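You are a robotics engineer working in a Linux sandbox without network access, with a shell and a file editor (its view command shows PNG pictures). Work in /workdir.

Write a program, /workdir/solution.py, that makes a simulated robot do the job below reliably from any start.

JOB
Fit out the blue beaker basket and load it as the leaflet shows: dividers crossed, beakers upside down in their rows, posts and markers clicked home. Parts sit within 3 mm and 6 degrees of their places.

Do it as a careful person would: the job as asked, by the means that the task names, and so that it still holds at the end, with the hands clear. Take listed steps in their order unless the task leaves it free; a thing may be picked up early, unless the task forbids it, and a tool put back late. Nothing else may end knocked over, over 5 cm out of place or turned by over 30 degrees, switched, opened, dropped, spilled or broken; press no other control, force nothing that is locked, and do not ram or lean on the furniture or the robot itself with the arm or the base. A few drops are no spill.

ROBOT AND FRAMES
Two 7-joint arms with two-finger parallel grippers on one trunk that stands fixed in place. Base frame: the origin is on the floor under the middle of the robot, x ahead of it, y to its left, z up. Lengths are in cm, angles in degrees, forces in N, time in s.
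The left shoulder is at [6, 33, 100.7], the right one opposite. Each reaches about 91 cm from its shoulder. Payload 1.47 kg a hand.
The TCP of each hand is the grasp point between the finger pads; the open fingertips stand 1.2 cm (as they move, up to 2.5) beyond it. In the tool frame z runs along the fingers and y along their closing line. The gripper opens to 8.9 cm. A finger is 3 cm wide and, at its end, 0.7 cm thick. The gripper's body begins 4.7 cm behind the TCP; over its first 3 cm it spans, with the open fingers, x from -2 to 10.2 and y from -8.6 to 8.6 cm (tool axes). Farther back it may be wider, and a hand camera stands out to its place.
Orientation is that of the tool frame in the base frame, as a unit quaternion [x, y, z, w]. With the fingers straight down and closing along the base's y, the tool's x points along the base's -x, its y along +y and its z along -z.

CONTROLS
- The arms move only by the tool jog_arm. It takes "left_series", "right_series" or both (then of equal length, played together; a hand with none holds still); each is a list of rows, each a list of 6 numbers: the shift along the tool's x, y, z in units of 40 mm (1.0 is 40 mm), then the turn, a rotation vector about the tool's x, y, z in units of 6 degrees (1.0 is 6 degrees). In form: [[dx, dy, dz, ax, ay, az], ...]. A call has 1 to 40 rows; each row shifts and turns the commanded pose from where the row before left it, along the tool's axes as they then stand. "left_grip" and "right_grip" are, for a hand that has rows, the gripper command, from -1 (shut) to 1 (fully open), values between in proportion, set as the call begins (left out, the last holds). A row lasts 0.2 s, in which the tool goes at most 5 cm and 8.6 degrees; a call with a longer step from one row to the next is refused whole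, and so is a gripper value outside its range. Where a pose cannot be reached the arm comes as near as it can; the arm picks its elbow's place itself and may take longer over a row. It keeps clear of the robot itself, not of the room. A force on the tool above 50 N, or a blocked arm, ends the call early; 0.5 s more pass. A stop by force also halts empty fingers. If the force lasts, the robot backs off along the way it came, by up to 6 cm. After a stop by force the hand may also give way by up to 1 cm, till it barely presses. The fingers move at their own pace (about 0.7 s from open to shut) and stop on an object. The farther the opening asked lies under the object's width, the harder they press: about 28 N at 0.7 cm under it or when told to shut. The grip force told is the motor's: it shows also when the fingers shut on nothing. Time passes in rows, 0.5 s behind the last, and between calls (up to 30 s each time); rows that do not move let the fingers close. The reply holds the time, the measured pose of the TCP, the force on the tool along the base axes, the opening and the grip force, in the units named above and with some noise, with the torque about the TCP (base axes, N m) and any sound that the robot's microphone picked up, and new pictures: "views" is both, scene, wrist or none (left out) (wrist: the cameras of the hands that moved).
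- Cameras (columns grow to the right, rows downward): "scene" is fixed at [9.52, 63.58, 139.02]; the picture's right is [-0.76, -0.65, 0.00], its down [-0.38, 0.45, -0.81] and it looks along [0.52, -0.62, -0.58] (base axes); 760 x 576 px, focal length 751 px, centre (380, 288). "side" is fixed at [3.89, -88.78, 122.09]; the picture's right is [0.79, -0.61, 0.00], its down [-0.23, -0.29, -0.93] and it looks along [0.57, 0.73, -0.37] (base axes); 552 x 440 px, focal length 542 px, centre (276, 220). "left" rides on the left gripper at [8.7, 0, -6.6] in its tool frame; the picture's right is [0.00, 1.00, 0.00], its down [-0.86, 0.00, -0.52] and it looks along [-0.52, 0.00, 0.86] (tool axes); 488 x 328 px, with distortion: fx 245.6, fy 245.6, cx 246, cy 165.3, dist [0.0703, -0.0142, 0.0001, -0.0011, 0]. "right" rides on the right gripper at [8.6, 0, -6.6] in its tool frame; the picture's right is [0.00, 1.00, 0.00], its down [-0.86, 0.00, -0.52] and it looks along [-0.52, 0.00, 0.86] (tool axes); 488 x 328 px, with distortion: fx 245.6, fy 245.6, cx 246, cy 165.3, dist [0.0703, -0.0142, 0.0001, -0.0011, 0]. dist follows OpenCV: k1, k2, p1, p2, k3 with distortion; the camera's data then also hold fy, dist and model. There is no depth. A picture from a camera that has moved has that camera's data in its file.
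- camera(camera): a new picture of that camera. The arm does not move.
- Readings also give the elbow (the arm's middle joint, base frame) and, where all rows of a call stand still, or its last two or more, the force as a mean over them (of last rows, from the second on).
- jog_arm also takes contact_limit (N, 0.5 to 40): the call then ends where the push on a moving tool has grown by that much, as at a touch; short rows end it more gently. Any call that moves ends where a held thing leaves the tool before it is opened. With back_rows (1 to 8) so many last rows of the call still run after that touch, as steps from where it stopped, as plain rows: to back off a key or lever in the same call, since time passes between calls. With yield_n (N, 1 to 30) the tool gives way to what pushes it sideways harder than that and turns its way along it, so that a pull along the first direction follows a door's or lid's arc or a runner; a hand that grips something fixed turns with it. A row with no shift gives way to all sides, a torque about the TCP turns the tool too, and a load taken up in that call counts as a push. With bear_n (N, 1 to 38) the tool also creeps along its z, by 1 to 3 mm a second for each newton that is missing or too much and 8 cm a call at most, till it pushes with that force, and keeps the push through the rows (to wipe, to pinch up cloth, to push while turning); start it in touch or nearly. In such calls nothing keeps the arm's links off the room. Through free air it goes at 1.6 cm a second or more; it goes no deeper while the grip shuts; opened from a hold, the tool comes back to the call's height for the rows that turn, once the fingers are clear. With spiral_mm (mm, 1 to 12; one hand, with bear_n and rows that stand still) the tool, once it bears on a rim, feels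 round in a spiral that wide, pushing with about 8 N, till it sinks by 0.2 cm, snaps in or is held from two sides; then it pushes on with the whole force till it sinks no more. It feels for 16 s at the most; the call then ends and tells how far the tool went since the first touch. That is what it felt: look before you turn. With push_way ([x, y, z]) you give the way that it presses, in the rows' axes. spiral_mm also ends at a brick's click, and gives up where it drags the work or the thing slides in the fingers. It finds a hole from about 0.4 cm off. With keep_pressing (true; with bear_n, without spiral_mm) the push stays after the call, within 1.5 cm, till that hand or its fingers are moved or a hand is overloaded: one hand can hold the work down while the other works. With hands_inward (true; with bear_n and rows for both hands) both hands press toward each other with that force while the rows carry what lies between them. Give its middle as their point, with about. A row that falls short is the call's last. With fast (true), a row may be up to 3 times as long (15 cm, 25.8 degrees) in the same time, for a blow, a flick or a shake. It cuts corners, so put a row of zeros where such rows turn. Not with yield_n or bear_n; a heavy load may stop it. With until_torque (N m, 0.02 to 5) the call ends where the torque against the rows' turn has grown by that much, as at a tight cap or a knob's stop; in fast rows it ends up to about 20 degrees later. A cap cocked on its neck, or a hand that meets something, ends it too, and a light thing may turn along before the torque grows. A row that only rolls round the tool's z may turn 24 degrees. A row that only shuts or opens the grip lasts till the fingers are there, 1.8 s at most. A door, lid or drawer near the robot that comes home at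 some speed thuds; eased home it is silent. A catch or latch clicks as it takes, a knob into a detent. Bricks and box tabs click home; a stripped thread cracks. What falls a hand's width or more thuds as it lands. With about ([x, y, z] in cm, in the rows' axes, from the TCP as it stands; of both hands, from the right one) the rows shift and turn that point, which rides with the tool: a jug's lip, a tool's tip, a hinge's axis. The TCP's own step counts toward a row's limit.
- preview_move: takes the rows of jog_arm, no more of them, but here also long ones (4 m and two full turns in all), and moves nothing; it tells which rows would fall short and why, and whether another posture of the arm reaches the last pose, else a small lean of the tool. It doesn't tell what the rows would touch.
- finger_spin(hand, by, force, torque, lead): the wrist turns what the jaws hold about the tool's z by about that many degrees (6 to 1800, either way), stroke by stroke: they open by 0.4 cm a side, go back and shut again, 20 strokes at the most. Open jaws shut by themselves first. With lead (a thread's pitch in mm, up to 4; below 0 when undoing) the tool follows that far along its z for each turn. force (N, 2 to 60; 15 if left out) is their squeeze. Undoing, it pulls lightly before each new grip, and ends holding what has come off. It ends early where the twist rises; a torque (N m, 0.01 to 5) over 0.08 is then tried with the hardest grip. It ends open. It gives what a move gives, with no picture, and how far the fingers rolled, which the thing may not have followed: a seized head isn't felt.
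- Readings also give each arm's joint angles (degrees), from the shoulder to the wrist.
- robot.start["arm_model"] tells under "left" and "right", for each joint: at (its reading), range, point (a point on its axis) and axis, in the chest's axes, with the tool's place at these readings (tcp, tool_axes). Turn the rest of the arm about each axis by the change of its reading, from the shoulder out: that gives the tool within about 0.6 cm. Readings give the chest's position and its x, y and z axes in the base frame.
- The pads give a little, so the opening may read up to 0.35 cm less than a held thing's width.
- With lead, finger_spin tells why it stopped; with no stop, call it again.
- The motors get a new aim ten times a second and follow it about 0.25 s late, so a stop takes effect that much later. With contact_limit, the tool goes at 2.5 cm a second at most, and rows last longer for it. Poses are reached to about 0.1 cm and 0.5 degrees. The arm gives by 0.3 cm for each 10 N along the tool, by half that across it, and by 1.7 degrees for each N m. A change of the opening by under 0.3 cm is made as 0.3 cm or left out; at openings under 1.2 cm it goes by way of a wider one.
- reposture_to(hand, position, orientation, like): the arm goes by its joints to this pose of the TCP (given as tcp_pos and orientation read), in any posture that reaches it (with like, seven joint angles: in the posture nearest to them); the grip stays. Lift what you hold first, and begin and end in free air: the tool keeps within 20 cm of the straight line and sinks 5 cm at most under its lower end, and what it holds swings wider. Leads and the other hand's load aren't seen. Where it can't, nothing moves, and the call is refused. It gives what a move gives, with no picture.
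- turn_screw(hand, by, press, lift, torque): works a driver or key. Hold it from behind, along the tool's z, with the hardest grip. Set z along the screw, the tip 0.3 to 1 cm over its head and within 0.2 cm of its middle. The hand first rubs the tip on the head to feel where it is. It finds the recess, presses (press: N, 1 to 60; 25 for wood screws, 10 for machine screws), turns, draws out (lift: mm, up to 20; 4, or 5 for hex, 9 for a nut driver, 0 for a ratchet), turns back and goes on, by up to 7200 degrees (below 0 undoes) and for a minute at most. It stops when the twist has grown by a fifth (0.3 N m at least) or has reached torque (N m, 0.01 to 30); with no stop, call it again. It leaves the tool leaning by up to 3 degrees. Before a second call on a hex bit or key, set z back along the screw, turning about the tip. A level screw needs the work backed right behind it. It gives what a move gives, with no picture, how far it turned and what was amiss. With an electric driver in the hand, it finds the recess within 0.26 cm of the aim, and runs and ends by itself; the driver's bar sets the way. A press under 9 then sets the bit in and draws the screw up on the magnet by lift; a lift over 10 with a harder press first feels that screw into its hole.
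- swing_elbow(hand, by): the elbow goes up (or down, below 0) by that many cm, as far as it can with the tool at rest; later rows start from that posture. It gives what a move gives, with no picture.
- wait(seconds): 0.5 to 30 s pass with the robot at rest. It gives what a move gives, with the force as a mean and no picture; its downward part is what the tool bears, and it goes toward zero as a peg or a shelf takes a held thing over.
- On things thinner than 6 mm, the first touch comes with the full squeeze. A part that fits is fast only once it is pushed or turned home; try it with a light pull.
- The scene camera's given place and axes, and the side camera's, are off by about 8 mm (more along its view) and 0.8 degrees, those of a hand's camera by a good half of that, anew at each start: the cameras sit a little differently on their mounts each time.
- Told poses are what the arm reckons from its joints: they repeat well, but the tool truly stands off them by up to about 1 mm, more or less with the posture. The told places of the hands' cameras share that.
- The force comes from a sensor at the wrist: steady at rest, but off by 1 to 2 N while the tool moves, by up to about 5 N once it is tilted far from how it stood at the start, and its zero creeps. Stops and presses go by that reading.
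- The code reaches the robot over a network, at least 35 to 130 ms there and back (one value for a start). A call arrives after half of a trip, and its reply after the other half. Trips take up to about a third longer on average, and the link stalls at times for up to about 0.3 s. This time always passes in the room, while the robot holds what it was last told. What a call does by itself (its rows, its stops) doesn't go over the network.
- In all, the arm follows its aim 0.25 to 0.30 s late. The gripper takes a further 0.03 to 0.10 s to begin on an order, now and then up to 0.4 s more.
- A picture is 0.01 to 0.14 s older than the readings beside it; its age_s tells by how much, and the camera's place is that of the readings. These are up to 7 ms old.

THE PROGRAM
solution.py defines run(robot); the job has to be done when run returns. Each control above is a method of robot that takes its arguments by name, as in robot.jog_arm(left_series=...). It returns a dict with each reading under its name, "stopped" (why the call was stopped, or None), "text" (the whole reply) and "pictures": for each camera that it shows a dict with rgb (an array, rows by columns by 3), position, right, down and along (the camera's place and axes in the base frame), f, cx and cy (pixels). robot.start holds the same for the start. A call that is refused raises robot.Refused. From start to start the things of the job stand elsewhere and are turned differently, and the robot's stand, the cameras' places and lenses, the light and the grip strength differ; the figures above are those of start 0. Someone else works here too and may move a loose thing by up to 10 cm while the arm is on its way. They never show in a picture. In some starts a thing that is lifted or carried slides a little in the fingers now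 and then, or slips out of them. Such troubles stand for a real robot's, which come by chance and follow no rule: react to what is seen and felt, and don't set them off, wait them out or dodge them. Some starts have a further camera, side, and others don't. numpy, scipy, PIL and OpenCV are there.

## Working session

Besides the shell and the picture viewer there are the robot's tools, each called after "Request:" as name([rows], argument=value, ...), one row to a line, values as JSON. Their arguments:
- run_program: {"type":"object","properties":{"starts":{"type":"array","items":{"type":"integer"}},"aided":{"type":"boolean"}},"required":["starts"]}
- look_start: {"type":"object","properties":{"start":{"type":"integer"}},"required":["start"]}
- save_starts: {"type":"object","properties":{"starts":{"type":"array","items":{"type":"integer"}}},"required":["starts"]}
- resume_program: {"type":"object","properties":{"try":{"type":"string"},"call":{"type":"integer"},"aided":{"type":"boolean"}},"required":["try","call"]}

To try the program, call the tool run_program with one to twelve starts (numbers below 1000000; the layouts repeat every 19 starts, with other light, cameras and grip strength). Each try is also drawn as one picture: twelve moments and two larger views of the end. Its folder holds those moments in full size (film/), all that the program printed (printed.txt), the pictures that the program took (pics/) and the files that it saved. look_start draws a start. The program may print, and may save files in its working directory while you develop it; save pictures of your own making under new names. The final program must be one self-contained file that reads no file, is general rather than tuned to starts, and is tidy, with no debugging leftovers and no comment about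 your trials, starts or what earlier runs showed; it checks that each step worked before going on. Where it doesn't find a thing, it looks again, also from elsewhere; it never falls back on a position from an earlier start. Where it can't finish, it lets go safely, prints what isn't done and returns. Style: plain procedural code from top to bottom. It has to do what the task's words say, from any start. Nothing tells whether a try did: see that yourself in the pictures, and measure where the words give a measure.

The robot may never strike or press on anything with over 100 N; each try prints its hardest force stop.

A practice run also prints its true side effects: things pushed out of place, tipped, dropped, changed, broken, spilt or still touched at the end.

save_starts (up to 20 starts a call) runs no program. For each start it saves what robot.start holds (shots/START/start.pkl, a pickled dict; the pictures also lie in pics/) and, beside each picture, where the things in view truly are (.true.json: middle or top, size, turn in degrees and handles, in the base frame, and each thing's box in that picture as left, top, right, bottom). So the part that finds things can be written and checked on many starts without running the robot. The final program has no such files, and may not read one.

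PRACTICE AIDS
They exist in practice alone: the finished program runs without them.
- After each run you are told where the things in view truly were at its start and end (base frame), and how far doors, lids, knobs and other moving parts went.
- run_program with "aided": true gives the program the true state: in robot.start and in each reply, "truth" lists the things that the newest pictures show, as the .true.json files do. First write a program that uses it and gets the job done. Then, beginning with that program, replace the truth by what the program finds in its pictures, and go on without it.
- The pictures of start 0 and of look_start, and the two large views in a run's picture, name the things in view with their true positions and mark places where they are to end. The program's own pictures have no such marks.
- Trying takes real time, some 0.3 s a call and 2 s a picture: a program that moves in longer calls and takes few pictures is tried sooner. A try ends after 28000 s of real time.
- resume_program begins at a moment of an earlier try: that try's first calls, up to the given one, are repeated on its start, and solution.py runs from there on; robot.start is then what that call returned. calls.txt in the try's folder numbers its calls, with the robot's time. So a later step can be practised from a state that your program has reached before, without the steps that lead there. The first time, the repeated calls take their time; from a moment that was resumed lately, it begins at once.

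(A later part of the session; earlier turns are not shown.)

Request:
run_program(starts=[163,164,165,166,167,168,169,170,171,172,173,174])

```text
start 163: the program ran to its end; ended at 1083 s after 640 calls; force stops 0; side effects: none; picture: runs/035_start163/film.png
truly, at the start (base frame, cm): beaker basket middle [66.8, 0.0, 76.2], turned -90.0 degrees; yellow divider middle [63.4, -37.9, 77.3], turned -98.0 degrees; white divider middle [59.4, -37.3, 77.3], turned -98.0 degrees; yellow divider middle [55.5, -36.7, 77.3], turned -98.0 degrees; white divider middle [51.5, -36.2, 77.3], turned -98.0 degrees; red beaker middle [73.1, 28.5, 79.2], turned 90.0 degrees; red beaker middle [64.0, 37.1, 79.2], turned 90.0 degrees; red beaker middle [82.3, 20.0, 79.2], turned 90.0 degrees; white beaker middle [63.9, 20.1, 78.7], turned 90.0 degrees; white beaker middle [82.4, 37.0, 78.7], turned 90.0 degrees; white beaker middle [73.2, 37.0, 78.7], turned 90.0 degrees; steel beaker middle [82.3, 28.5, 78.2], turned 90.0 degrees; steel beaker middle [73.1, 20.0, 78.2], turned 90.0 degrees; steel beaker middle [63.9, 28.6, 78.2], turned 90.0 degrees; stacking post middle [52.7, 39.5, 79.1], turned 90.0 degrees; stacking post middle [52.7, 35.3, 79.1], turned 90.0 degrees
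truly, at the end (base frame, cm): beaker basket middle [66.9, -0.2, 76.2], turned -91.0 degrees; yellow divider middle [67.2, -4.1, 77.2], turned -1.0 degrees; white divider middle [71.3, -0.2, 77.2], turned -91.0 degrees; yellow divider middle [67.3, 3.8, 77.2], turned -1.0 degrees; white divider middle [63.3, -0.1, 77.2], turned -91.0 degrees; red beaker middle [75.3, -8.3, 79.3], turned 58.0 degrees; red beaker middle [75.3, -0.3, 79.3], turned 59.0 degrees; red beaker middle [75.4, 7.8, 79.3], turned 79.0 degrees; white beaker middle [67.3, 7.8, 78.8], turned 79.0 degrees; white beaker middle [67.3, -0.1, 78.8], turned 59.0 degrees; white beaker middle [67.0, -8.2, 78.8], turned 49.0 degrees; steel beaker middle [59.4, 7.9, 78.3], turned 64.0 degrees; steel beaker middle [59.2, -8.1, 78.3], turned 58.0 degrees; steel beaker middle [59.2, -0.1, 78.3], turned 58.0 degrees; stacking post middle [80.2, -13.5, 80.5], turned 40.0 degrees; stacking post middle [54.2, 13.1, 80.5], turned 69.0 degrees
white beaker: lost
white beaker: the fingers met something
The basket is fitted out and loaded.

start 164: the program ran to its end; ended at 921 s after 594 calls; force stops 0; side effects: none; picture: runs/035_start164/film.png
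truly, at the start (base frame, cm): beaker basket middle [61.8, -5.0, 76.2], turned -90.0 degrees; yellow divider middle [58.4, -36.8, 77.3], turned -74.0 degrees; white divider middle [54.5, -37.9, 77.3], turned -74.0 degrees; yellow divider middle [50.7, -39.1, 77.3], turned -74.0 degrees; white divider middle [46.8, -40.2, 77.3], turned -74.0 degrees; red beaker middle [67.6, 24.5, 79.2], turned 90.0 degrees; red beaker middle [58.4, 33.0, 79.2], turned 90.0 degrees; red beaker middle [76.8, 16.0, 79.2], turned 90.0 degrees; white beaker middle [58.4, 16.0, 78.7], turned 90.0 degrees; white beaker middle [76.8, 33.0, 78.7], turned 90.0 degrees; white beaker middle [67.6, 33.0, 78.7], turned 90.0 degrees; steel beaker middle [76.8, 24.5, 78.2], turned 90.0 degrees; steel beaker middle [67.6, 16.0, 78.2], turned 90.0 degrees; steel beaker middle [58.4, 24.5, 78.2], turned 90.0 degrees; stacking post middle [47.7, 34.4, 79.1], turned 94.0 degrees; stacking post middle [48.0, 30.2, 79.1], turned 94.0 degrees
truly, at the end (base frame, cm): beaker basket middle [62.2, -5.1, 76.2], turned -90.0 degrees; yellow divider middle [62.5, -9.1, 77.2], turned 0.0 degrees; white divider middle [66.5, -5.1, 77.2], turned -90.0 degrees; yellow divider middle [62.6, -1.1, 77.2], turned 0.0 degrees; white divider middle [58.5, -5.1, 77.2], turned -90.0 degrees; red beaker middle [70.5, -13.2, 79.3], turned 51.0 degrees; red beaker middle [70.5, -5.1, 79.3], turned 59.0 degrees; red beaker middle [70.6, 2.9, 79.3], turned 80.0 degrees; white beaker middle [62.5, -13.1, 78.8], turned 73.0 degrees; white beaker middle [62.5, 2.9, 78.8], turned 59.0 degrees; white beaker middle [62.5, -5.1, 78.8], turned 59.0 degrees; steel beaker middle [54.5, 3.0, 78.3], turned 70.0 degrees; steel beaker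 middle [54.3, -13.1, 78.3], turned 64.0 degrees; steel beaker middle [54.5, -5.0, 78.3], turned 64.0 degrees; stacking post middle [49.4, 8.1, 80.5], turned 63.0 degrees; stacking post middle [49.3, -18.2, 80.5], turned 43.0 degrees
The basket is fitted out and loaded.

start 165: the program ran to its end; ended at 779 s after 516 calls; force stops 0; side effects: none; picture: runs/035_start165/film.png
truly, at the start (base frame, cm): beaker basket middle [51.8, 10.0, 76.2], turned -90.0 degrees; yellow divider middle [50.1, -24.7, 77.3], turned -96.0 degrees; white divider middle [46.1, -24.3, 77.3], turned -96.0 degrees; yellow divider middle [42.1, -24.0, 77.3], turned -96.0 degrees; white divider middle [38.2, -23.6, 77.3], turned -96.0 degrees; red beaker middle [57.6, 39.5, 79.2], turned 90.0 degrees; red beaker middle [48.4, 48.0, 79.2], turned 90.0 degrees; red beaker middle [66.8, 31.0, 79.2], turned 90.0 degrees; white beaker middle [48.4, 31.0, 78.7], turned 90.0 degrees; white beaker middle [66.8, 48.0, 78.7], turned 90.0 degrees; white beaker middle [57.6, 48.0, 78.7], turned 90.0 degrees; steel beaker middle [66.8, 39.5, 78.2], turned 90.0 degrees; steel beaker middle [57.6, 31.0, 78.2], turned 90.0 degrees; steel beaker middle [48.4, 39.5, 78.2], turned 90.0 degrees; stacking post middle [35.4, 50.3, 79.1], turned 99.0 degrees; stacking post middle [36.0, 46.1, 79.1], turned 99.0 degrees
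truly, at the end (base frame, cm): beaker basket middle [51.9, 9.7, 76.2], turned -90.0 degrees; yellow divider middle [52.2, 5.7, 77.2], turned 0.0 degrees; white divider middle [48.2, 9.6, 77.2], turned -90.0 degrees; yellow divider middle [52.2, 13.7, 77.2], turned 0.0 degrees; white divider middle [56.2, 9.7, 77.2], turned -90.0 degrees; red beaker middle [60.3, 1.7, 79.3], turned 50.0 degrees; red beaker middle [60.2, 9.6, 79.3], turned 50.0 degrees; red beaker middle [60.1, 17.8, 79.3], turned 80.0 degrees; white beaker middle [52.2, 1.6, 78.8], turned 60.0 degrees; white beaker middle [52.1, 17.7, 78.8], turned 61.0 degrees; white beaker middle [52.1, 9.6, 78.8], turned 50.0 degrees; steel beaker middle [44.1, 17.7, 78.3], turned 60.0 degrees; steel beaker middle [44.2, 1.6, 78.3], turned 51.0 degrees; steel beaker middle [44.2, 9.7, 78.3], turned 53.0 degrees; stacking post middle [65.4, -3.4, 80.5], turned 59.0 degrees; stacking post middle [39.0, 22.7, 80.5], turned 58.0 degrees
The basket is fitted out and loaded.

start 166: the program ran to its end; ended at 822 s after 519 calls; force stops 0; side effects: none; picture: runs/035_start166/film.png
truly, at the start (base frame, cm): beaker basket middle [56.8, 0.0, 76.2], turned -90.0 degrees; yellow divider middle [52.0, -35.1, 77.3], turned -79.0 degrees; white divider middle [48.1, -35.9, 77.3], turned -79.0 degrees; yellow divider middle [44.2, -36.6, 77.3], turned -79.0 degrees; white divider middle [40.2, -37.3, 77.3], turned -79.0 degrees; red beaker middle [61.8, 29.2, 79.2], turned 89.0 degrees; red beaker middle [52.8, 37.9, 79.2], turned 89.0 degrees; red beaker middle [70.8, 20.5, 79.2], turned 89.0 degrees; white beaker middle [52.4, 20.9, 78.7], turned 89.0 degrees; white beaker middle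 [71.2, 37.5, 78.7], turned 89.0 degrees; white beaker middle [62.0, 37.7, 78.7], turned 89.0 degrees; steel beaker middle [71.0, 29.0, 78.2], turned 89.0 degrees; steel beaker middle [61.6, 20.7, 78.2], turned 89.0 degrees; steel beaker middle [52.6, 29.4, 78.2], turned 89.0 degrees; stacking post middle [42.7, 39.5, 79.1], turned 90.0 degrees; stacking post middle [42.7, 35.3, 79.1], turned 90.0 degrees
truly, at the end (base frame, cm): beaker basket middle [56.8, -0.3, 76.2], turned -90.0 degrees; yellow divider middle [57.1, -4.3, 77.2], turned 1.0 degrees; white divider middle [53.1, -0.3, 77.2], turned -90.0 degrees; yellow divider middle [57.1, 3.7, 77.2], turned 0.0 degrees; white divider middle [61.1, -0.3, 77.2], turned -90.0 degrees; red beaker middle [65.3, -0.2, 79.3], turned 59.0 degrees; red beaker middle [65.0, 7.8, 79.3], turned 59.0 degrees; red beaker middle [65.2, -8.2, 79.3], turned 69.0 degrees; white beaker middle [57.1, -8.3, 78.8], turned 60.0 degrees; white beaker middle [57.0, 7.7, 78.8], turned 64.0 degrees; white beaker middle [57.1, -0.4, 78.8], turned 45.0 degrees; steel beaker middle [49.0, 7.8, 78.3], turned 64.0 degrees; steel beaker middle [49.1, -8.4, 78.3], turned 59.0 degrees; steel beaker middle [49.0, -0.4, 78.3], turned 61.0 degrees; stacking post middle [43.8, 12.7, 80.5], turned 51.0 degrees; stacking post middle [44.1, -13.6, 80.5], turned 40.0 degrees
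The basket is fitted out and loaded.

start 167: the program ran to its end; ended at 999 s after 677 calls; force stops 0; side effects: none; picture: runs/035_start167/film.png
truly, at the start (base frame, cm): beaker basket middle [51.8, 5.0, 76.2], turned -90.0 degrees; yellow divider middle [48.5, -30.5, 77.3], turned -105.0 degrees; white divider middle [44.7, -29.5, 77.3], turned -105.0 degrees; yellow divider middle [40.8, -28.5, 77.3], turned -105.0 degrees; white divider middle [36.9, -27.5, 77.3], turned -105.0 degrees; red beaker middle [57.9, 34.2, 79.2], turned 88.0 degrees; red beaker middle [49.0, 43.0, 79.2], turned 88.0 degrees; red beaker middle [66.9, 25.5, 79.2], turned 88.0 degrees; white beaker middle [48.5, 26.0, 78.7], turned 88.0 degrees; white beaker middle [67.3, 42.5, 78.7], turned 88.0 degrees; white beaker middle [58.2, 42.7, 78.7], turned 88.0 degrees; steel beaker middle [67.1, 34.0, 78.2], turned 88.0 degrees; steel beaker middle [57.7, 25.7, 78.2], turned 88.0 degrees; steel beaker middle [48.7, 34.5, 78.2], turned 88.0 degrees; stacking post middle [37.5, 44.7, 79.1], turned 89.0 degrees; stacking post middle [37.4, 40.5, 79.1], turned 89.0 degrees
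truly, at the end (base frame, cm): beaker basket middle [51.5, 4.9, 76.2], turned -89.0 degrees; yellow divider middle [51.8, 1.0, 77.2], turned 1.0 degrees; white divider middle [47.8, 4.9, 77.2], turned -89.0 degrees; yellow divider middle [51.7, 8.9, 77.2], turned 1.0 degrees; white divider middle [55.8, 5.0, 77.2], turned -89.0 degrees; red beaker middle [60.1, -2.9, 79.3], turned 49.0 degrees; red beaker middle [59.9, 5.2, 79.3], turned 52.0 degrees; red beaker middle [59.6, 13.2, 79.3], turned 80.0 degrees; white beaker middle [51.9, -3.1, 78.8], turned 60.0 degrees; white beaker middle [51.6, 13.1, 78.8], turned 60.0 degrees; white beaker middle [51.7, 5.0, 78.8], turned 50.0 degrees; steel beaker middle [43.7, 12.9, 78.3], turned 59.0 degrees; steel beaker middle [43.8, -3.2, 78.3], turned 49.0 degrees; steel beaker middle [43.7, 5.0, 78.3], turned 50.0 degrees; stacking post middle [65.2, -8.0, 80.5], turned 50.0 degrees; stacking post middle [38.5, 17.9, 80.5], turned 51.0 degrees
The basket is fitted out and loaded.

start 168: the program ran to its end; ended at 861 s after 576 calls; force stops 0; side effects: none; picture: runs/035_start168/film.png
truly, at the start (base frame, cm): beaker basket middle [51.8, -10.0, 76.2], turned -90.0 degrees; yellow divider middle [48.6, -47.1, 77.3], turned -107.0 degrees; white divider middle [44.8, -46.0, 77.3], turned -107.0 degrees; yellow divider middle [41.0, -44.8, 77.3], turned -107.0 degrees; white divider middle [37.2, -43.6, 77.3], turned -107.0 degrees; red beaker middle [57.6, 19.5, 79.2], turned 90.0 degrees; red beaker middle [48.4, 28.0, 79.2], turned 90.0 degrees; red beaker middle [66.8, 11.0, 79.2], turned 90.0 degrees; white beaker middle [48.4, 11.0, 78.7], turned 90.0 degrees; white beaker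 middle [66.8, 28.0, 78.7], turned 90.0 degrees; white beaker middle [57.6, 28.0, 78.7], turned 90.0 degrees; steel beaker middle [66.8, 19.5, 78.2], turned 90.0 degrees; steel beaker middle [57.6, 11.0, 78.2], turned 90.0 degrees; steel beaker middle [48.4, 19.5, 78.2], turned 90.0 degrees; stacking post middle [37.7, 29.5, 79.1], turned 90.0 degrees; stacking post middle [37.7, 25.3, 79.1], turned 90.0 degrees
truly, at the end (base frame, cm): beaker basket middle [52.1, -10.6, 76.2], turned -89.0 degrees; yellow divider middle [52.4, -6.6, 77.2], turned 1.0 degrees; white divider middle [48.5, -10.6, 77.2], turned -89.0 degrees; yellow divider middle [52.5, -14.6, 77.2], turned 1.0 degrees; white divider middle [56.5, -10.5, 77.2], turned -89.0 degrees; red beaker middle [60.5, -10.5, 79.3], turned 61.0 degrees; red beaker middle [60.4, -2.5, 79.3], turned 61.0 degrees; red beaker middle [60.6, -18.4, 79.3], turned 72.0 degrees; white beaker middle [52.6, -18.6, 78.8], turned 61.0 degrees; white beaker middle [52.3, -2.4, 78.8], turned 61.0 degrees; white beaker middle [52.4, -10.6, 78.8], turned 51.0 degrees; steel beaker middle [44.2, -2.5, 78.3], turned 61.0 degrees; steel beaker middle [44.5, -18.7, 78.3], turned 71.0 degrees; steel beaker middle [44.4, -10.7, 78.3], turned 71.0 degrees; stacking post middle [65.7, -23.5, 80.5], turned 12.0 degrees; stacking post middle [39.1, 2.4, 80.5], turned 62.0 degrees
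The basket is fitted out and loaded.

start 169: the program ran to its end; ended at 1034 s after 589 calls; force stops 0; side effects: none; picture: runs/035_start169/film.png
truly, at the start (base frame, cm): beaker basket middle [61.8, -5.0, 76.2], turned -90.0 degrees; yellow divider middle [59.2, -40.9, 77.3], turned -90.0 degrees; white divider middle [55.2, -40.9, 77.3], turned -90.0 degrees; yellow divider middle [51.2, -40.9, 77.3], turned -90.0 degrees; white divider middle [47.2, -40.9, 77.3], turned -90.0 degrees; red beaker middle [66.6, 23.8, 79.2], turned 92.0 degrees; red beaker middle [57.1, 32.0, 79.2], turned 92.0 degrees; red beaker middle [76.0, 15.7, 79.2], turned 92.0 degrees; white beaker middle [57.7, 15.0, 78.7], turned 92.0 degrees; white beaker middle [75.5, 32.7, 78.7], turned 92.0 degrees; white beaker middle [66.3, 32.3, 78.7], turned 92.0 degrees; steel beaker middle [75.8, 24.2, 78.2], turned 92.0 degrees; steel beaker middle [66.9, 15.4, 78.2], turned 92.0 degrees; steel beaker middle [57.4, 23.5, 78.2], turned 92.0 degrees; stacking post middle [47.7, 34.5, 79.1], turned 90.0 degrees; stacking post middle [47.7, 30.3, 79.1], turned 90.0 degrees
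truly, at the end (base frame, cm): beaker basket middle [61.8, -5.1, 76.2], turned -90.0 degrees; yellow divider middle [62.2, -9.1, 77.2], turned 0.0 degrees; white divider middle [66.2, -5.1, 77.2], turned -90.0 degrees; yellow divider middle [62.2, -1.1, 77.2], turned 0.0 degrees; white divider middle [58.2, -5.1, 77.2], turned -90.0 degrees; red beaker middle [70.2, -5.1, 79.3], turned 73.0 degrees; red beaker middle [70.3, 3.0, 79.3], turned 62.0 degrees; red beaker middle [70.3, -13.1, 79.3], turned 73.0 degrees; white beaker middle [62.1, -13.1, 78.8], turned 73.0 degrees; white beaker middle [62.1, 2.9, 78.8], turned 62.0 degrees; white beaker middle [62.2, -5.2, 78.8], turned 60.0 degrees; steel beaker middle [54.1, 2.9, 78.3], turned 102.0 degrees; steel beaker middle [54.1, -13.2, 78.3], turned 62.0 degrees; steel beaker middle [54.1, -5.2, 78.3], turned 61.0 degrees; stacking post middle [49.0, 8.0, 80.5], turned 61.0 degrees; stacking post middle [49.1, -18.3, 80.5], turned 40.0 degrees
white beaker: lost
The basket is fitted out and loaded.

start 170: the program ran to its end; ended at 1421 s after 789 calls; force stops 0; side effects: none; picture: runs/035_start170/film.png
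truly, at the start (base frame, cm): beaker basket middle [40.8, -4.2, 76.2], turned -90.0 degrees; yellow divider middle [40.8, -39.5, 77.3], turned -84.0 degrees; white divider middle [36.8, -39.9, 77.3], turned -84.0 degrees; yellow divider middle [32.8, -40.3, 77.3], turned -84.0 degrees; white divider middle [28.8, -40.7, 77.3], turned -84.0 degrees; red beaker middle [49.5, 24.4, 79.2], turned 90.0 degrees; red beaker middle [40.3, 32.9, 79.2], turned 90.0 degrees; red beaker middle [58.7, 15.9, 79.2], turned 90.0 degrees; white beaker middle [40.3, 15.9, 78.7], turned 90.0 degrees; white beaker middle [58.7, 32.9, 78.7], turned 90.0 degrees; white beaker middle [49.5, 32.9, 78.7], turned 90.0 degrees; steel beaker middle [58.7, 24.4, 78.2], turned 90.0 degrees; steel beaker middle [49.5, 15.9, 78.2], turned 90.0 degrees; steel beaker middle [40.3, 24.4, 78.2], turned 90.0 degrees; stacking post middle [27.7, 34.5, 79.1], turned 90.0 degrees; stacking post middle [27.7, 30.3, 79.1], turned 90.0 degrees
truly, at the end (base frame, cm): beaker basket middle [40.9, -4.2, 76.2], turned -90.0 degrees; yellow divider middle [41.2, -8.3, 77.2], turned 0.0 degrees; white divider middle [36.0, -39.9, 76.5], turned -85.0 degrees; yellow divider middle [41.2, -0.2, 77.2], turned 0.0 degrees; white divider middle [45.2, -4.2, 77.2], turned -90.0 degrees; red beaker middle [49.2, -12.2, 79.3], turned 60.0 degrees; red beaker middle [49.3, -4.1, 79.3], turned 50.0 degrees; red beaker middle [49.3, 3.9, 79.3], turned 90.0 degrees; white beaker middle [41.2, -12.3, 78.8], turned 60.0 degrees; white beaker middle [41.4, 3.9, 78.8], turned 49.0 degrees; white beaker middle [41.3, -4.2, 78.8], turned 40.0 degrees; steel beaker middle [33.1, 3.9, 78.3], turned 53.0 degrees; steel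 beaker middle [33.1, -12.3, 78.3], turned 54.0 degrees; steel beaker middle [33.1, -4.3, 78.3], turned 54.0 degrees; stacking post middle [54.3, -17.4, 80.5], turned 110.0 degrees; stacking post middle [28.1, 9.0, 80.5], turned 46.0 degrees
white divider: lost
white divider: out of reach
white divider: out of reach
white divider: out of reach
white divider: out of reach
steel beaker: lost
Not done: white divider

start 171: the program ran to its end; ended at 921 s after 582 calls; force stops 0; side effects: none; picture: runs/035_start171/film.png
truly, at the start (base frame, cm): beaker basket middle [61.8, -5.0, 76.2], turned -90.0 degrees; yellow divider middle [57.8, -38.5, 77.3], turned -85.0 degrees; white divider middle [53.9, -38.9, 77.3], turned -85.0 degrees; yellow divider middle [49.9, -39.2, 77.3], turned -85.0 degrees; white divider middle [45.9, -39.6, 77.3], turned -85.0 degrees; red beaker middle [66.9, 24.0, 79.2], turned 90.0 degrees; red beaker middle [57.7, 32.5, 79.2], turned 90.0 degrees; red beaker middle [76.0, 15.4, 79.2], turned 90.0 degrees; white beaker middle [57.6, 15.5, 78.7], turned 90.0 degrees; white beaker middle [76.1, 32.4, 78.7], turned 90.0 degrees; white beaker middle [66.9, 32.5, 78.7], turned 90.0 degrees; steel beaker middle [76.1, 23.9, 78.2], turned 90.0 degrees; steel beaker middle [66.8, 15.5, 78.2], turned 90.0 degrees; steel beaker middle [57.7, 24.0, 78.2], turned 90.0 degrees; stacking post middle [47.5, 35.2, 79.1], turned 85.0 degrees; stacking post middle [47.1, 31.0, 79.1], turned 85.0 degrees
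truly, at the end (base frame, cm): beaker basket middle [61.9, -5.0, 76.2], turned -89.0 degrees; yellow divider middle [62.3, -9.0, 77.2], turned 1.0 degrees; white divider middle [66.2, -5.0, 77.2], turned -89.0 degrees; yellow divider middle [62.2, -1.0, 77.2], turned 0.0 degrees; white divider middle [58.2, -5.0, 77.2], turned -89.0 degrees; red beaker middle [70.3, -4.8, 79.3], turned 70.0 degrees; red beaker middle [70.1, 3.2, 79.3], turned 60.0 degrees; red beaker middle [70.3, -12.8, 79.3], turned 70.0 degrees; white beaker middle [62.4, -13.0, 78.8], turned 71.0 degrees; white beaker middle [62.1, 3.2, 78.8], turned 60.0 degrees; white beaker middle [62.2, -4.8, 78.8], turned 60.0 degrees; steel beaker middle [54.0, 3.2, 78.3], turned 70.0 degrees; steel beaker middle [54.2, -13.1, 78.3], turned 64.0 degrees; steel beaker middle [54.2, -5.0, 78.3], turned 64.0 degrees; stacking post middle [75.2, 8.3, 80.5], turned 95.0 degrees; stacking post middle [48.9, 8.1, 80.5], turned 57.0 degrees
The basket is fitted out and loaded.

start 172: the program ran to its end; ended at 848 s after 521 calls; force stops 0; side effects: none; picture: runs/035_start172/film.png
truly, at the start (base frame, cm): beaker basket middle [56.8, 0.0, 76.2], turned -90.0 degrees; yellow divider middle [52.8, -33.5, 77.3], turned -75.0 degrees; white divider middle [48.9, -34.5, 77.3], turned -75.0 degrees; yellow divider middle [45.1, -35.5, 77.3], turned -75.0 degrees; white divider middle [41.2, -36.6, 77.3], turned -75.0 degrees; red beaker middle [61.6, 28.9, 79.2], turned 88.0 degrees; red beaker middle [52.6, 37.6, 79.2], turned 88.0 degrees; red beaker middle [70.5, 20.1, 79.2], turned 88.0 degrees; white beaker middle [52.1, 20.6, 78.7], turned 88.0 degrees; white beaker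 middle [71.0, 37.1, 78.7], turned 88.0 degrees; white beaker middle [61.8, 37.4, 78.7], turned 88.0 degrees; steel beaker middle [70.8, 28.6, 78.2], turned 88.0 degrees; steel beaker middle [61.3, 20.4, 78.2], turned 88.0 degrees; steel beaker middle [52.4, 29.1, 78.2], turned 88.0 degrees; stacking post middle [42.7, 39.5, 79.1], turned 90.0 degrees; stacking post middle [42.7, 35.3, 79.1], turned 90.0 degrees
truly, at the end (base frame, cm): beaker basket middle [56.6, 0.1, 76.2], turned -90.0 degrees; yellow divider middle [56.9, -3.9, 77.2], turned 0.0 degrees; white divider middle [60.9, 0.1, 77.2], turned -90.0 degrees; yellow divider middle [57.0, 4.1, 77.2], turned 0.0 degrees; white divider middle [52.9, 0.1, 77.2], turned -90.0 degrees; red beaker middle [65.0, 0.2, 79.3], turned 59.0 degrees; red beaker middle [65.0, 8.2, 79.3], turned 58.0 degrees; red beaker middle [65.0, -8.0, 79.3], turned 69.0 degrees; white beaker middle [56.9, -7.9, 78.8], turned 69.0 degrees; white beaker middle [56.9, 8.2, 78.8], turned 59.0 degrees; white beaker middle [56.9, 0.0, 78.8], turned 49.0 degrees; steel beaker middle [48.9, 8.2, 78.3], turned 59.0 degrees; steel beaker middle [49.0, -8.0, 78.3], turned 55.0 degrees; steel beaker middle [48.9, 0.1, 78.3], turned 59.0 degrees; stacking post middle [43.7, 13.2, 80.5], turned 51.0 degrees; stacking post middle [43.8, -13.1, 80.5], turned 40.0 degrees
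The basket is fitted out and loaded.

start 173: the program ran to its end; ended at 762 s after 506 calls; force stops 0; side effects: none; picture: runs/035_start173/film.png
truly, at the start (base frame, cm): beaker basket middle [56.8, 5.0, 76.2], turned -90.0 degrees; yellow divider middle [56.1, -31.9, 77.3], turned -90.0 degrees; white divider middle [52.1, -31.9, 77.3], turned -90.0 degrees; yellow divider middle [48.1, -31.9, 77.3], turned -90.0 degrees; white divider middle [44.1, -31.9, 77.3], turned -90.0 degrees; red beaker middle [62.6, 34.5, 79.2], turned 90.0 degrees; red beaker middle [53.4, 43.0, 79.2], turned 90.0 degrees; red beaker middle [71.8, 26.0, 79.2], turned 90.0 degrees; white beaker middle [53.4, 26.0, 78.7], turned 90.0 degrees; white beaker middle [71.8, 43.0, 78.7], turned 90.0 degrees; white beaker middle [62.6, 43.0, 78.7], turned 90.0 degrees; steel beaker middle [71.8, 34.5, 78.2], turned 90.0 degrees; steel beaker middle [62.6, 26.0, 78.2], turned 90.0 degrees; steel beaker middle [53.4, 34.5, 78.2], turned 90.0 degrees; stacking post middle [44.0, 45.0, 79.1], turned 91.0 degrees; stacking post middle [44.1, 40.8, 79.1], turned 91.0 degrees
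truly, at the end (base frame, cm): beaker basket middle [56.6, 4.9, 76.2], turned -89.0 degrees; yellow divider middle [57.0, 0.9, 77.2], turned 1.0 degrees; white divider middle [52.9, 4.8, 77.2], turned -89.0 degrees; yellow divider middle [56.9, 8.9, 77.2], turned 1.0 degrees; white divider middle [60.9, 4.9, 77.2], turned -89.0 degrees; red beaker middle [65.0, 5.0, 79.3], turned 61.0 degrees; red beaker middle [64.9, 13.1, 79.3], turned 60.0 degrees; red beaker middle [65.1, -3.0, 79.3], turned 73.0 degrees; white beaker middle [57.1, -3.2, 78.8], turned 61.0 degrees; white beaker middle [56.8, 12.9, 78.8], turned 61.0 degrees; white beaker middle [56.9, 5.1, 78.8], turned 51.0 degrees; steel beaker middle [48.8, 12.8, 78.3], turned 81.0 degrees; steel beaker middle [49.0, -3.2, 78.3], turned 60.0 degrees; steel beaker middle [48.9, 4.8, 78.3], turned 52.0 degrees; stacking post middle [70.2, -8.1, 80.5], turned 60.0 degrees; stacking post middle [43.6, 17.9, 80.5], turned 62.0 degrees
The basket is fitted out and loaded.

start 174: the program ran to its end; ended at 750 s after 504 calls; force stops 0; side effects: none; picture: runs/035_start174/film.png
truly, at the start (base frame, cm): beaker basket middle [51.8, 5.0, 76.2], turned -90.0 degrees; yellow divider middle [47.3, -25.1, 77.3], turned -81.0 degrees; white divider middle [43.4, -25.7, 77.3], turned -81.0 degrees; yellow divider middle [39.4, -26.3, 77.3], turned -81.0 degrees; white divider middle [35.5, -27.0, 77.3], turned -81.0 degrees; red beaker middle [57.6, 34.5, 79.2], turned 90.0 degrees; red beaker middle [48.4, 43.0, 79.2], turned 90.0 degrees; red beaker middle [66.8, 26.0, 79.2], turned 90.0 degrees; white beaker middle [48.4, 26.0, 78.7], turned 90.0 degrees; white beaker middle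 [66.8, 43.0, 78.7], turned 90.0 degrees; white beaker middle [57.6, 43.0, 78.7], turned 90.0 degrees; steel beaker middle [66.8, 34.5, 78.2], turned 90.0 degrees; steel beaker middle [57.6, 26.0, 78.2], turned 90.0 degrees; steel beaker middle [48.4, 34.5, 78.2], turned 90.0 degrees; stacking post middle [39.0, 44.6, 79.1], turned 87.0 degrees; stacking post middle [38.8, 40.4, 79.1], turned 87.0 degrees
truly, at the end (base frame, cm): beaker basket middle [51.8, 4.8, 76.2], turned -90.0 degrees; yellow divider middle [52.1, 0.8, 77.2], turned 0.0 degrees; white divider middle [56.2, 4.8, 77.2], turned -90.0 degrees; yellow divider middle [52.1, 8.8, 77.2], turned 0.0 degrees; white divider middle [48.2, 4.8, 77.2], turned -90.0 degrees; red beaker middle [60.2, -3.1, 79.3], turned 49.0 degrees; red beaker middle [60.2, 4.8, 79.3], turned 51.0 degrees; red beaker middle [60.2, 12.9, 79.3], turned 80.0 degrees; white beaker middle [52.1, -3.2, 78.8], turned 60.0 degrees; white beaker middle [52.1, 12.9, 78.8], turned 60.0 degrees; white beaker middle [52.2, 4.8, 78.8], turned 50.0 degrees; steel beaker middle [44.0, 13.0, 78.3], turned 60.0 degrees; steel beaker middle [44.0, -3.1, 78.3], turned 49.0 degrees; steel beaker middle [44.2, 5.0, 78.3], turned 51.0 degrees; stacking post middle [65.3, -8.4, 80.5], turned 67.0 degrees; stacking post middle [39.0, 18.0, 80.5], turned 47.0 degrees
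The basket is fitted out and loaded.
```

View /workdir/runs/035_start170/film.png

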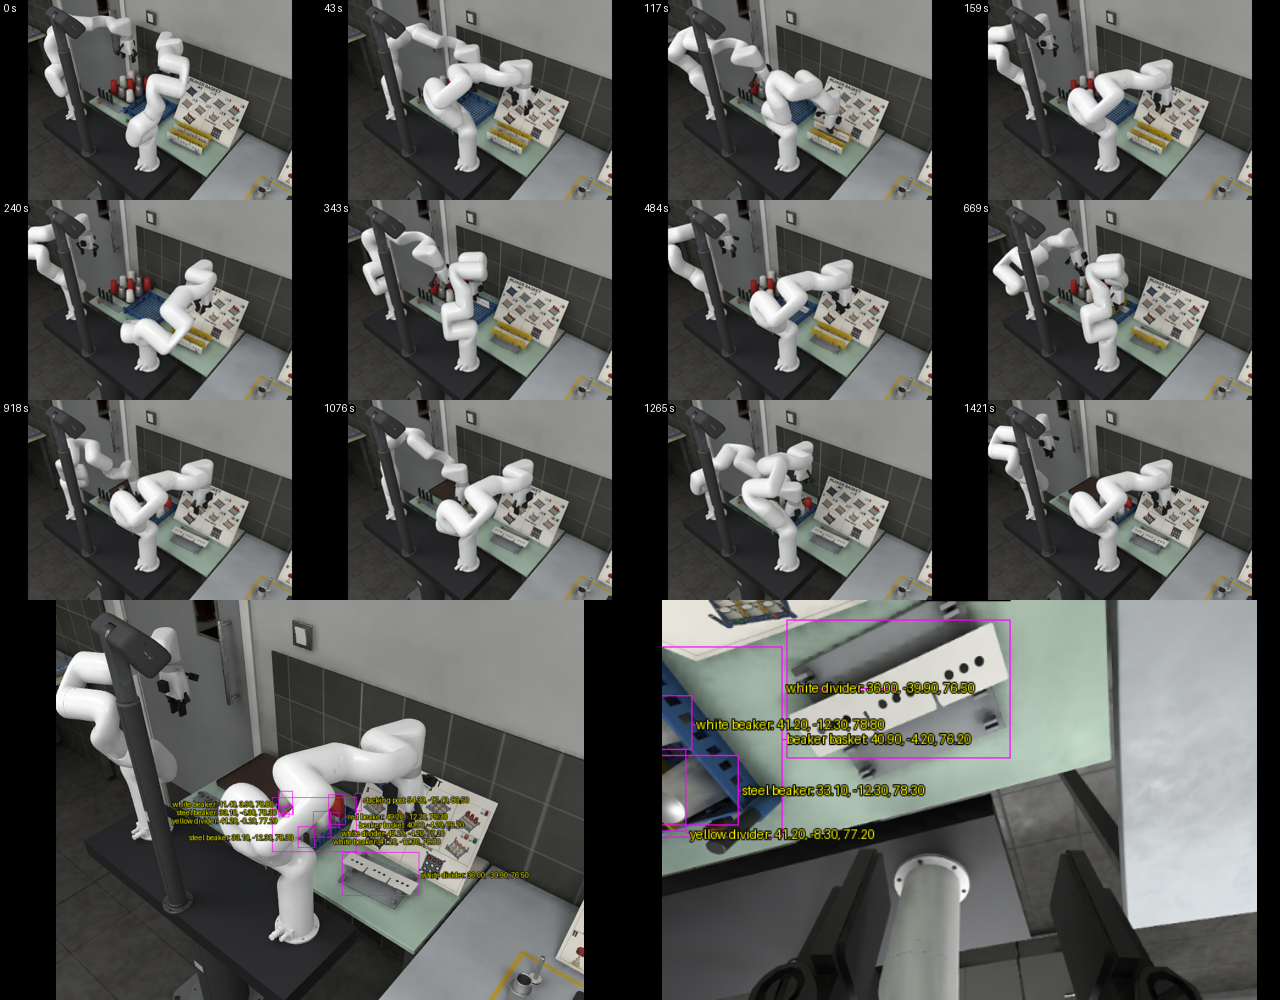

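```bash
cd /workdir && sed -n 1,140p runs/035_start170/calls.txt | cut -c1-200; ls runs/035_start170/pics | head -80; cat dev/strip.py
```

```text
1 1.8 s preview_move
2 5.7 s jog_arm
3 7.7 s reposture_to
4 7.8 s preview_move
5 11.7 s jog_arm
6 13.9 s reposture_to
7 14.0 s preview_move
8 17.9 s jog_arm
9 18.0 s camera
10 18.2 s preview_move
11 20.4 s jog_arm
12 20.6 s camera
13 20.7 s preview_move
14 26.2 s jog_arm
15 26.3 s camera
16 26.4 s preview_move
17 30.5 s jog_arm
18 30.6 s preview_move
19 36.1 s jog_arm
20 36.2 s camera
21 36.4 s preview_move
22 38.6 s jog_arm
23 38.8 s camera
24 38.9 s preview_move
25 42.8 s jog_arm
26 42.9 s camera
27 45.7 s preview_move
28 49.6 s jog_arm
29 49.7 s camera
30 49.9 s preview_move
31 53.8 s jog_arm
32 53.9 s camera
33 54.0 s preview_move
34 56.3 s jog_arm
35 56.4 s camera
36 56.6 s preview_move
37 60.4 s jog_arm
38 60.6 s preview_move
39 64.5 s jog_arm
40 64.6 s camera
41 64.7 s preview_move
42 68.6 s jog_arm
43 68.7 s camera
44 100.2 s jog_arm
45 100.3 s preview_move
46 102.6 s jog_arm
47 103.7 s jog_arm
48 103.8 s preview_move
49 104.0 s preview_move
50 109.6 s jog_arm
51 109.7 s camera
52 113.8 s jog_arm
53 115.1 s jog_arm
54 116.8 s jog_arm
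55 117.0 s preview_move
56 117.8 s jog_arm
57 119.1 s jog_arm
58 120.2 s jog_arm
59 121.7 s jog_arm
60 121.8 s preview_move
61 127.4 s jog_arm
62 127.6 s preview_move
63 128.5 s jog_arm
64 132.3 s jog_arm
65 132.4 s camera
66 132.6 s preview_move
67 136.4 s jog_arm
68 136.6 s camera
69 136.7 s preview_move
70 142.2 s jog_arm
71 142.3 s preview_move
72 147.9 s jog_arm
73 148.0 s camera
74 148.2 s preview_move
75 152.1 s jog_arm
76 152.2 s camera
77 153.2 s preview_move
78 158.7 s jog_arm
79 158.8 s preview_move
80 162.7 s jog_arm
81 162.8 s camera
82 162.9 s preview_move
83 166.8 s jog_arm
84 166.9 s camera
85 167.1 s preview_move
86 175.8 s jog_arm
87 176.1 s camera
88 186.5 s preview_move
89 188.8 s jog_arm
90 188.9 s preview_move
91 194.4 s jog_arm
92 194.5 s camera
93 194.7 s preview_move
94 198.5 s jog_arm
95 198.7 s camera
96 198.8 s preview_move
97 207.5 s jog_arm
98 207.6 s camera
99 226.2 s preview_move
100 230.1 s jog_arm
101 230.2 s camera
102 230.4 s preview_move
103 234.2 s jog_arm
104 234.4 s camera
105 234.5 s preview_move
106 240.0 s jog_arm
107 242.2 s reposture_to
108 242.3 s preview_move
109 249.4 s jog_arm
110 249.5 s camera
111 249.6 s preview_move
112 253.5 s jog_arm
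113 253.8 s camera
114 254.8 s preview_move
115 260.2 s jog_arm
116 260.4 s preview_move
117 264.3 s jog_arm
118 264.4 s camera
119 264.5 s preview_move
120 268.4 s jog_arm
121 268.5 s camera
122 268.7 s preview_move
123 277.4 s jog_arm
124 277.5 s camera
125 287.3 s preview_move
126 289.5 s jog_arm
127 289.7 s preview_move
128 295.1 s jog_arm
129 295.3 s camera
130 295.4 s preview_move
131 299.3 s jog_arm
132 299.4 s camera
133 299.6 s preview_move
134 308.2 s jog_arm
135 308.3 s camera
136 314.2 s jog_arm
137 314.3 s preview_move
138 316.6 s jog_arm
139 317.7 s jog_arm
140 317.9 s preview_move
000_left.json
000_left.png
000_right.json
000_right.png
000_scene.json
000_scene.png
000_side.json
000_side.png
012_right.json
012_right.png
015_right.json
015_right.png
019_right.json
019_right.png
025_left.json
025_left.png
028_left.json
028_left.png
032_left.json
032_left.png
036_left.json
036_left.png
039_left.json
039_left.png
043_left.json
043_left.png
049_right.json
049_right.png
052_right.json
052_right.png
062_right.json
062_right.png
078_right.json
078_right.png
082_right.json
082_right.png
088_left.json
088_left.png
091_left.json
091_left.png
097_right.json
097_right.png
100_right.json
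100_right.png
104_right.json
104_right.png
111_right.json
111_right.png
115_right.json
115_right.png
118_right.json
118_right.png
122_right.json
122_right.png
125_right.json
125_right.png
132_left.json
132_left.png
136_left.json
136_left.png
141_right.json
141_right.png
145_right.json
145_right.png
148_right.json
148_right.png
154_right.json
154_right.png
157_right.json
157_right.png
161_right.json
161_right.png
170_right.json
170_right.png
178_right.json
178_right.png
181_left.json
181_left.png
200_right.json
200_right.png
import sys,glob,cv2,numpy as np,os
d=glob.glob('/workdir/runs/%s'%sys.argv[1])[0]; a,b=int(sys.argv[2]),int(sys.argv[3]); out=sys.argv[4]
fs=sorted(glob.glob(d+'/pics/*.png')); print(len(fs))
ims=[]
for f in fs[a:(b or None)]:
    e=cv2.imread(f)
    if e.shape[:2]!=(328,488): continue
    e=np.clip(255*(e[::-1,::-1]/255.)**.7,0,255).astype(np.uint8)
    e=cv2.resize(e,(390,262),interpolation=cv2.INTER_AREA)
    cv2.putText(e,os.path.basename(f)[:-4],(5,20),0,.6,(0,255,255),2); ims.append(e)
c=5
while len(ims)%c: ims.append(np.zeros_like(ims[0]))
cv2.imwrite('/workdir/v/'+out,np.vstack([np.hstack(ims[k:k+c]) for k in range(0,len(ims),c)]))
```

```bash
cd /workdir && python dev/strip.py 035_start170 15 45 s.png; cat runs/035_start170/printed.txt; ls runs/035_start170 runs/035_start170/film
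```

```text
137
white divider: lost
white divider: out of reach
white divider: out of reach
white divider: out of reach
white divider: out of reach
steel beaker: lost
Not done: white divider
runs/035_start170:
calls.txt
film
film.png
pics
printed.txt
solution.py

runs/035_start170/film:
00_0s.png
01_43s.png
02_117s.png
03_159s.png
04_240s.png
05_343s.png
06_484s.png
07_669s.png
08_918s.png
09_1076s.png
10_1265s.png
11_1421s.png
```

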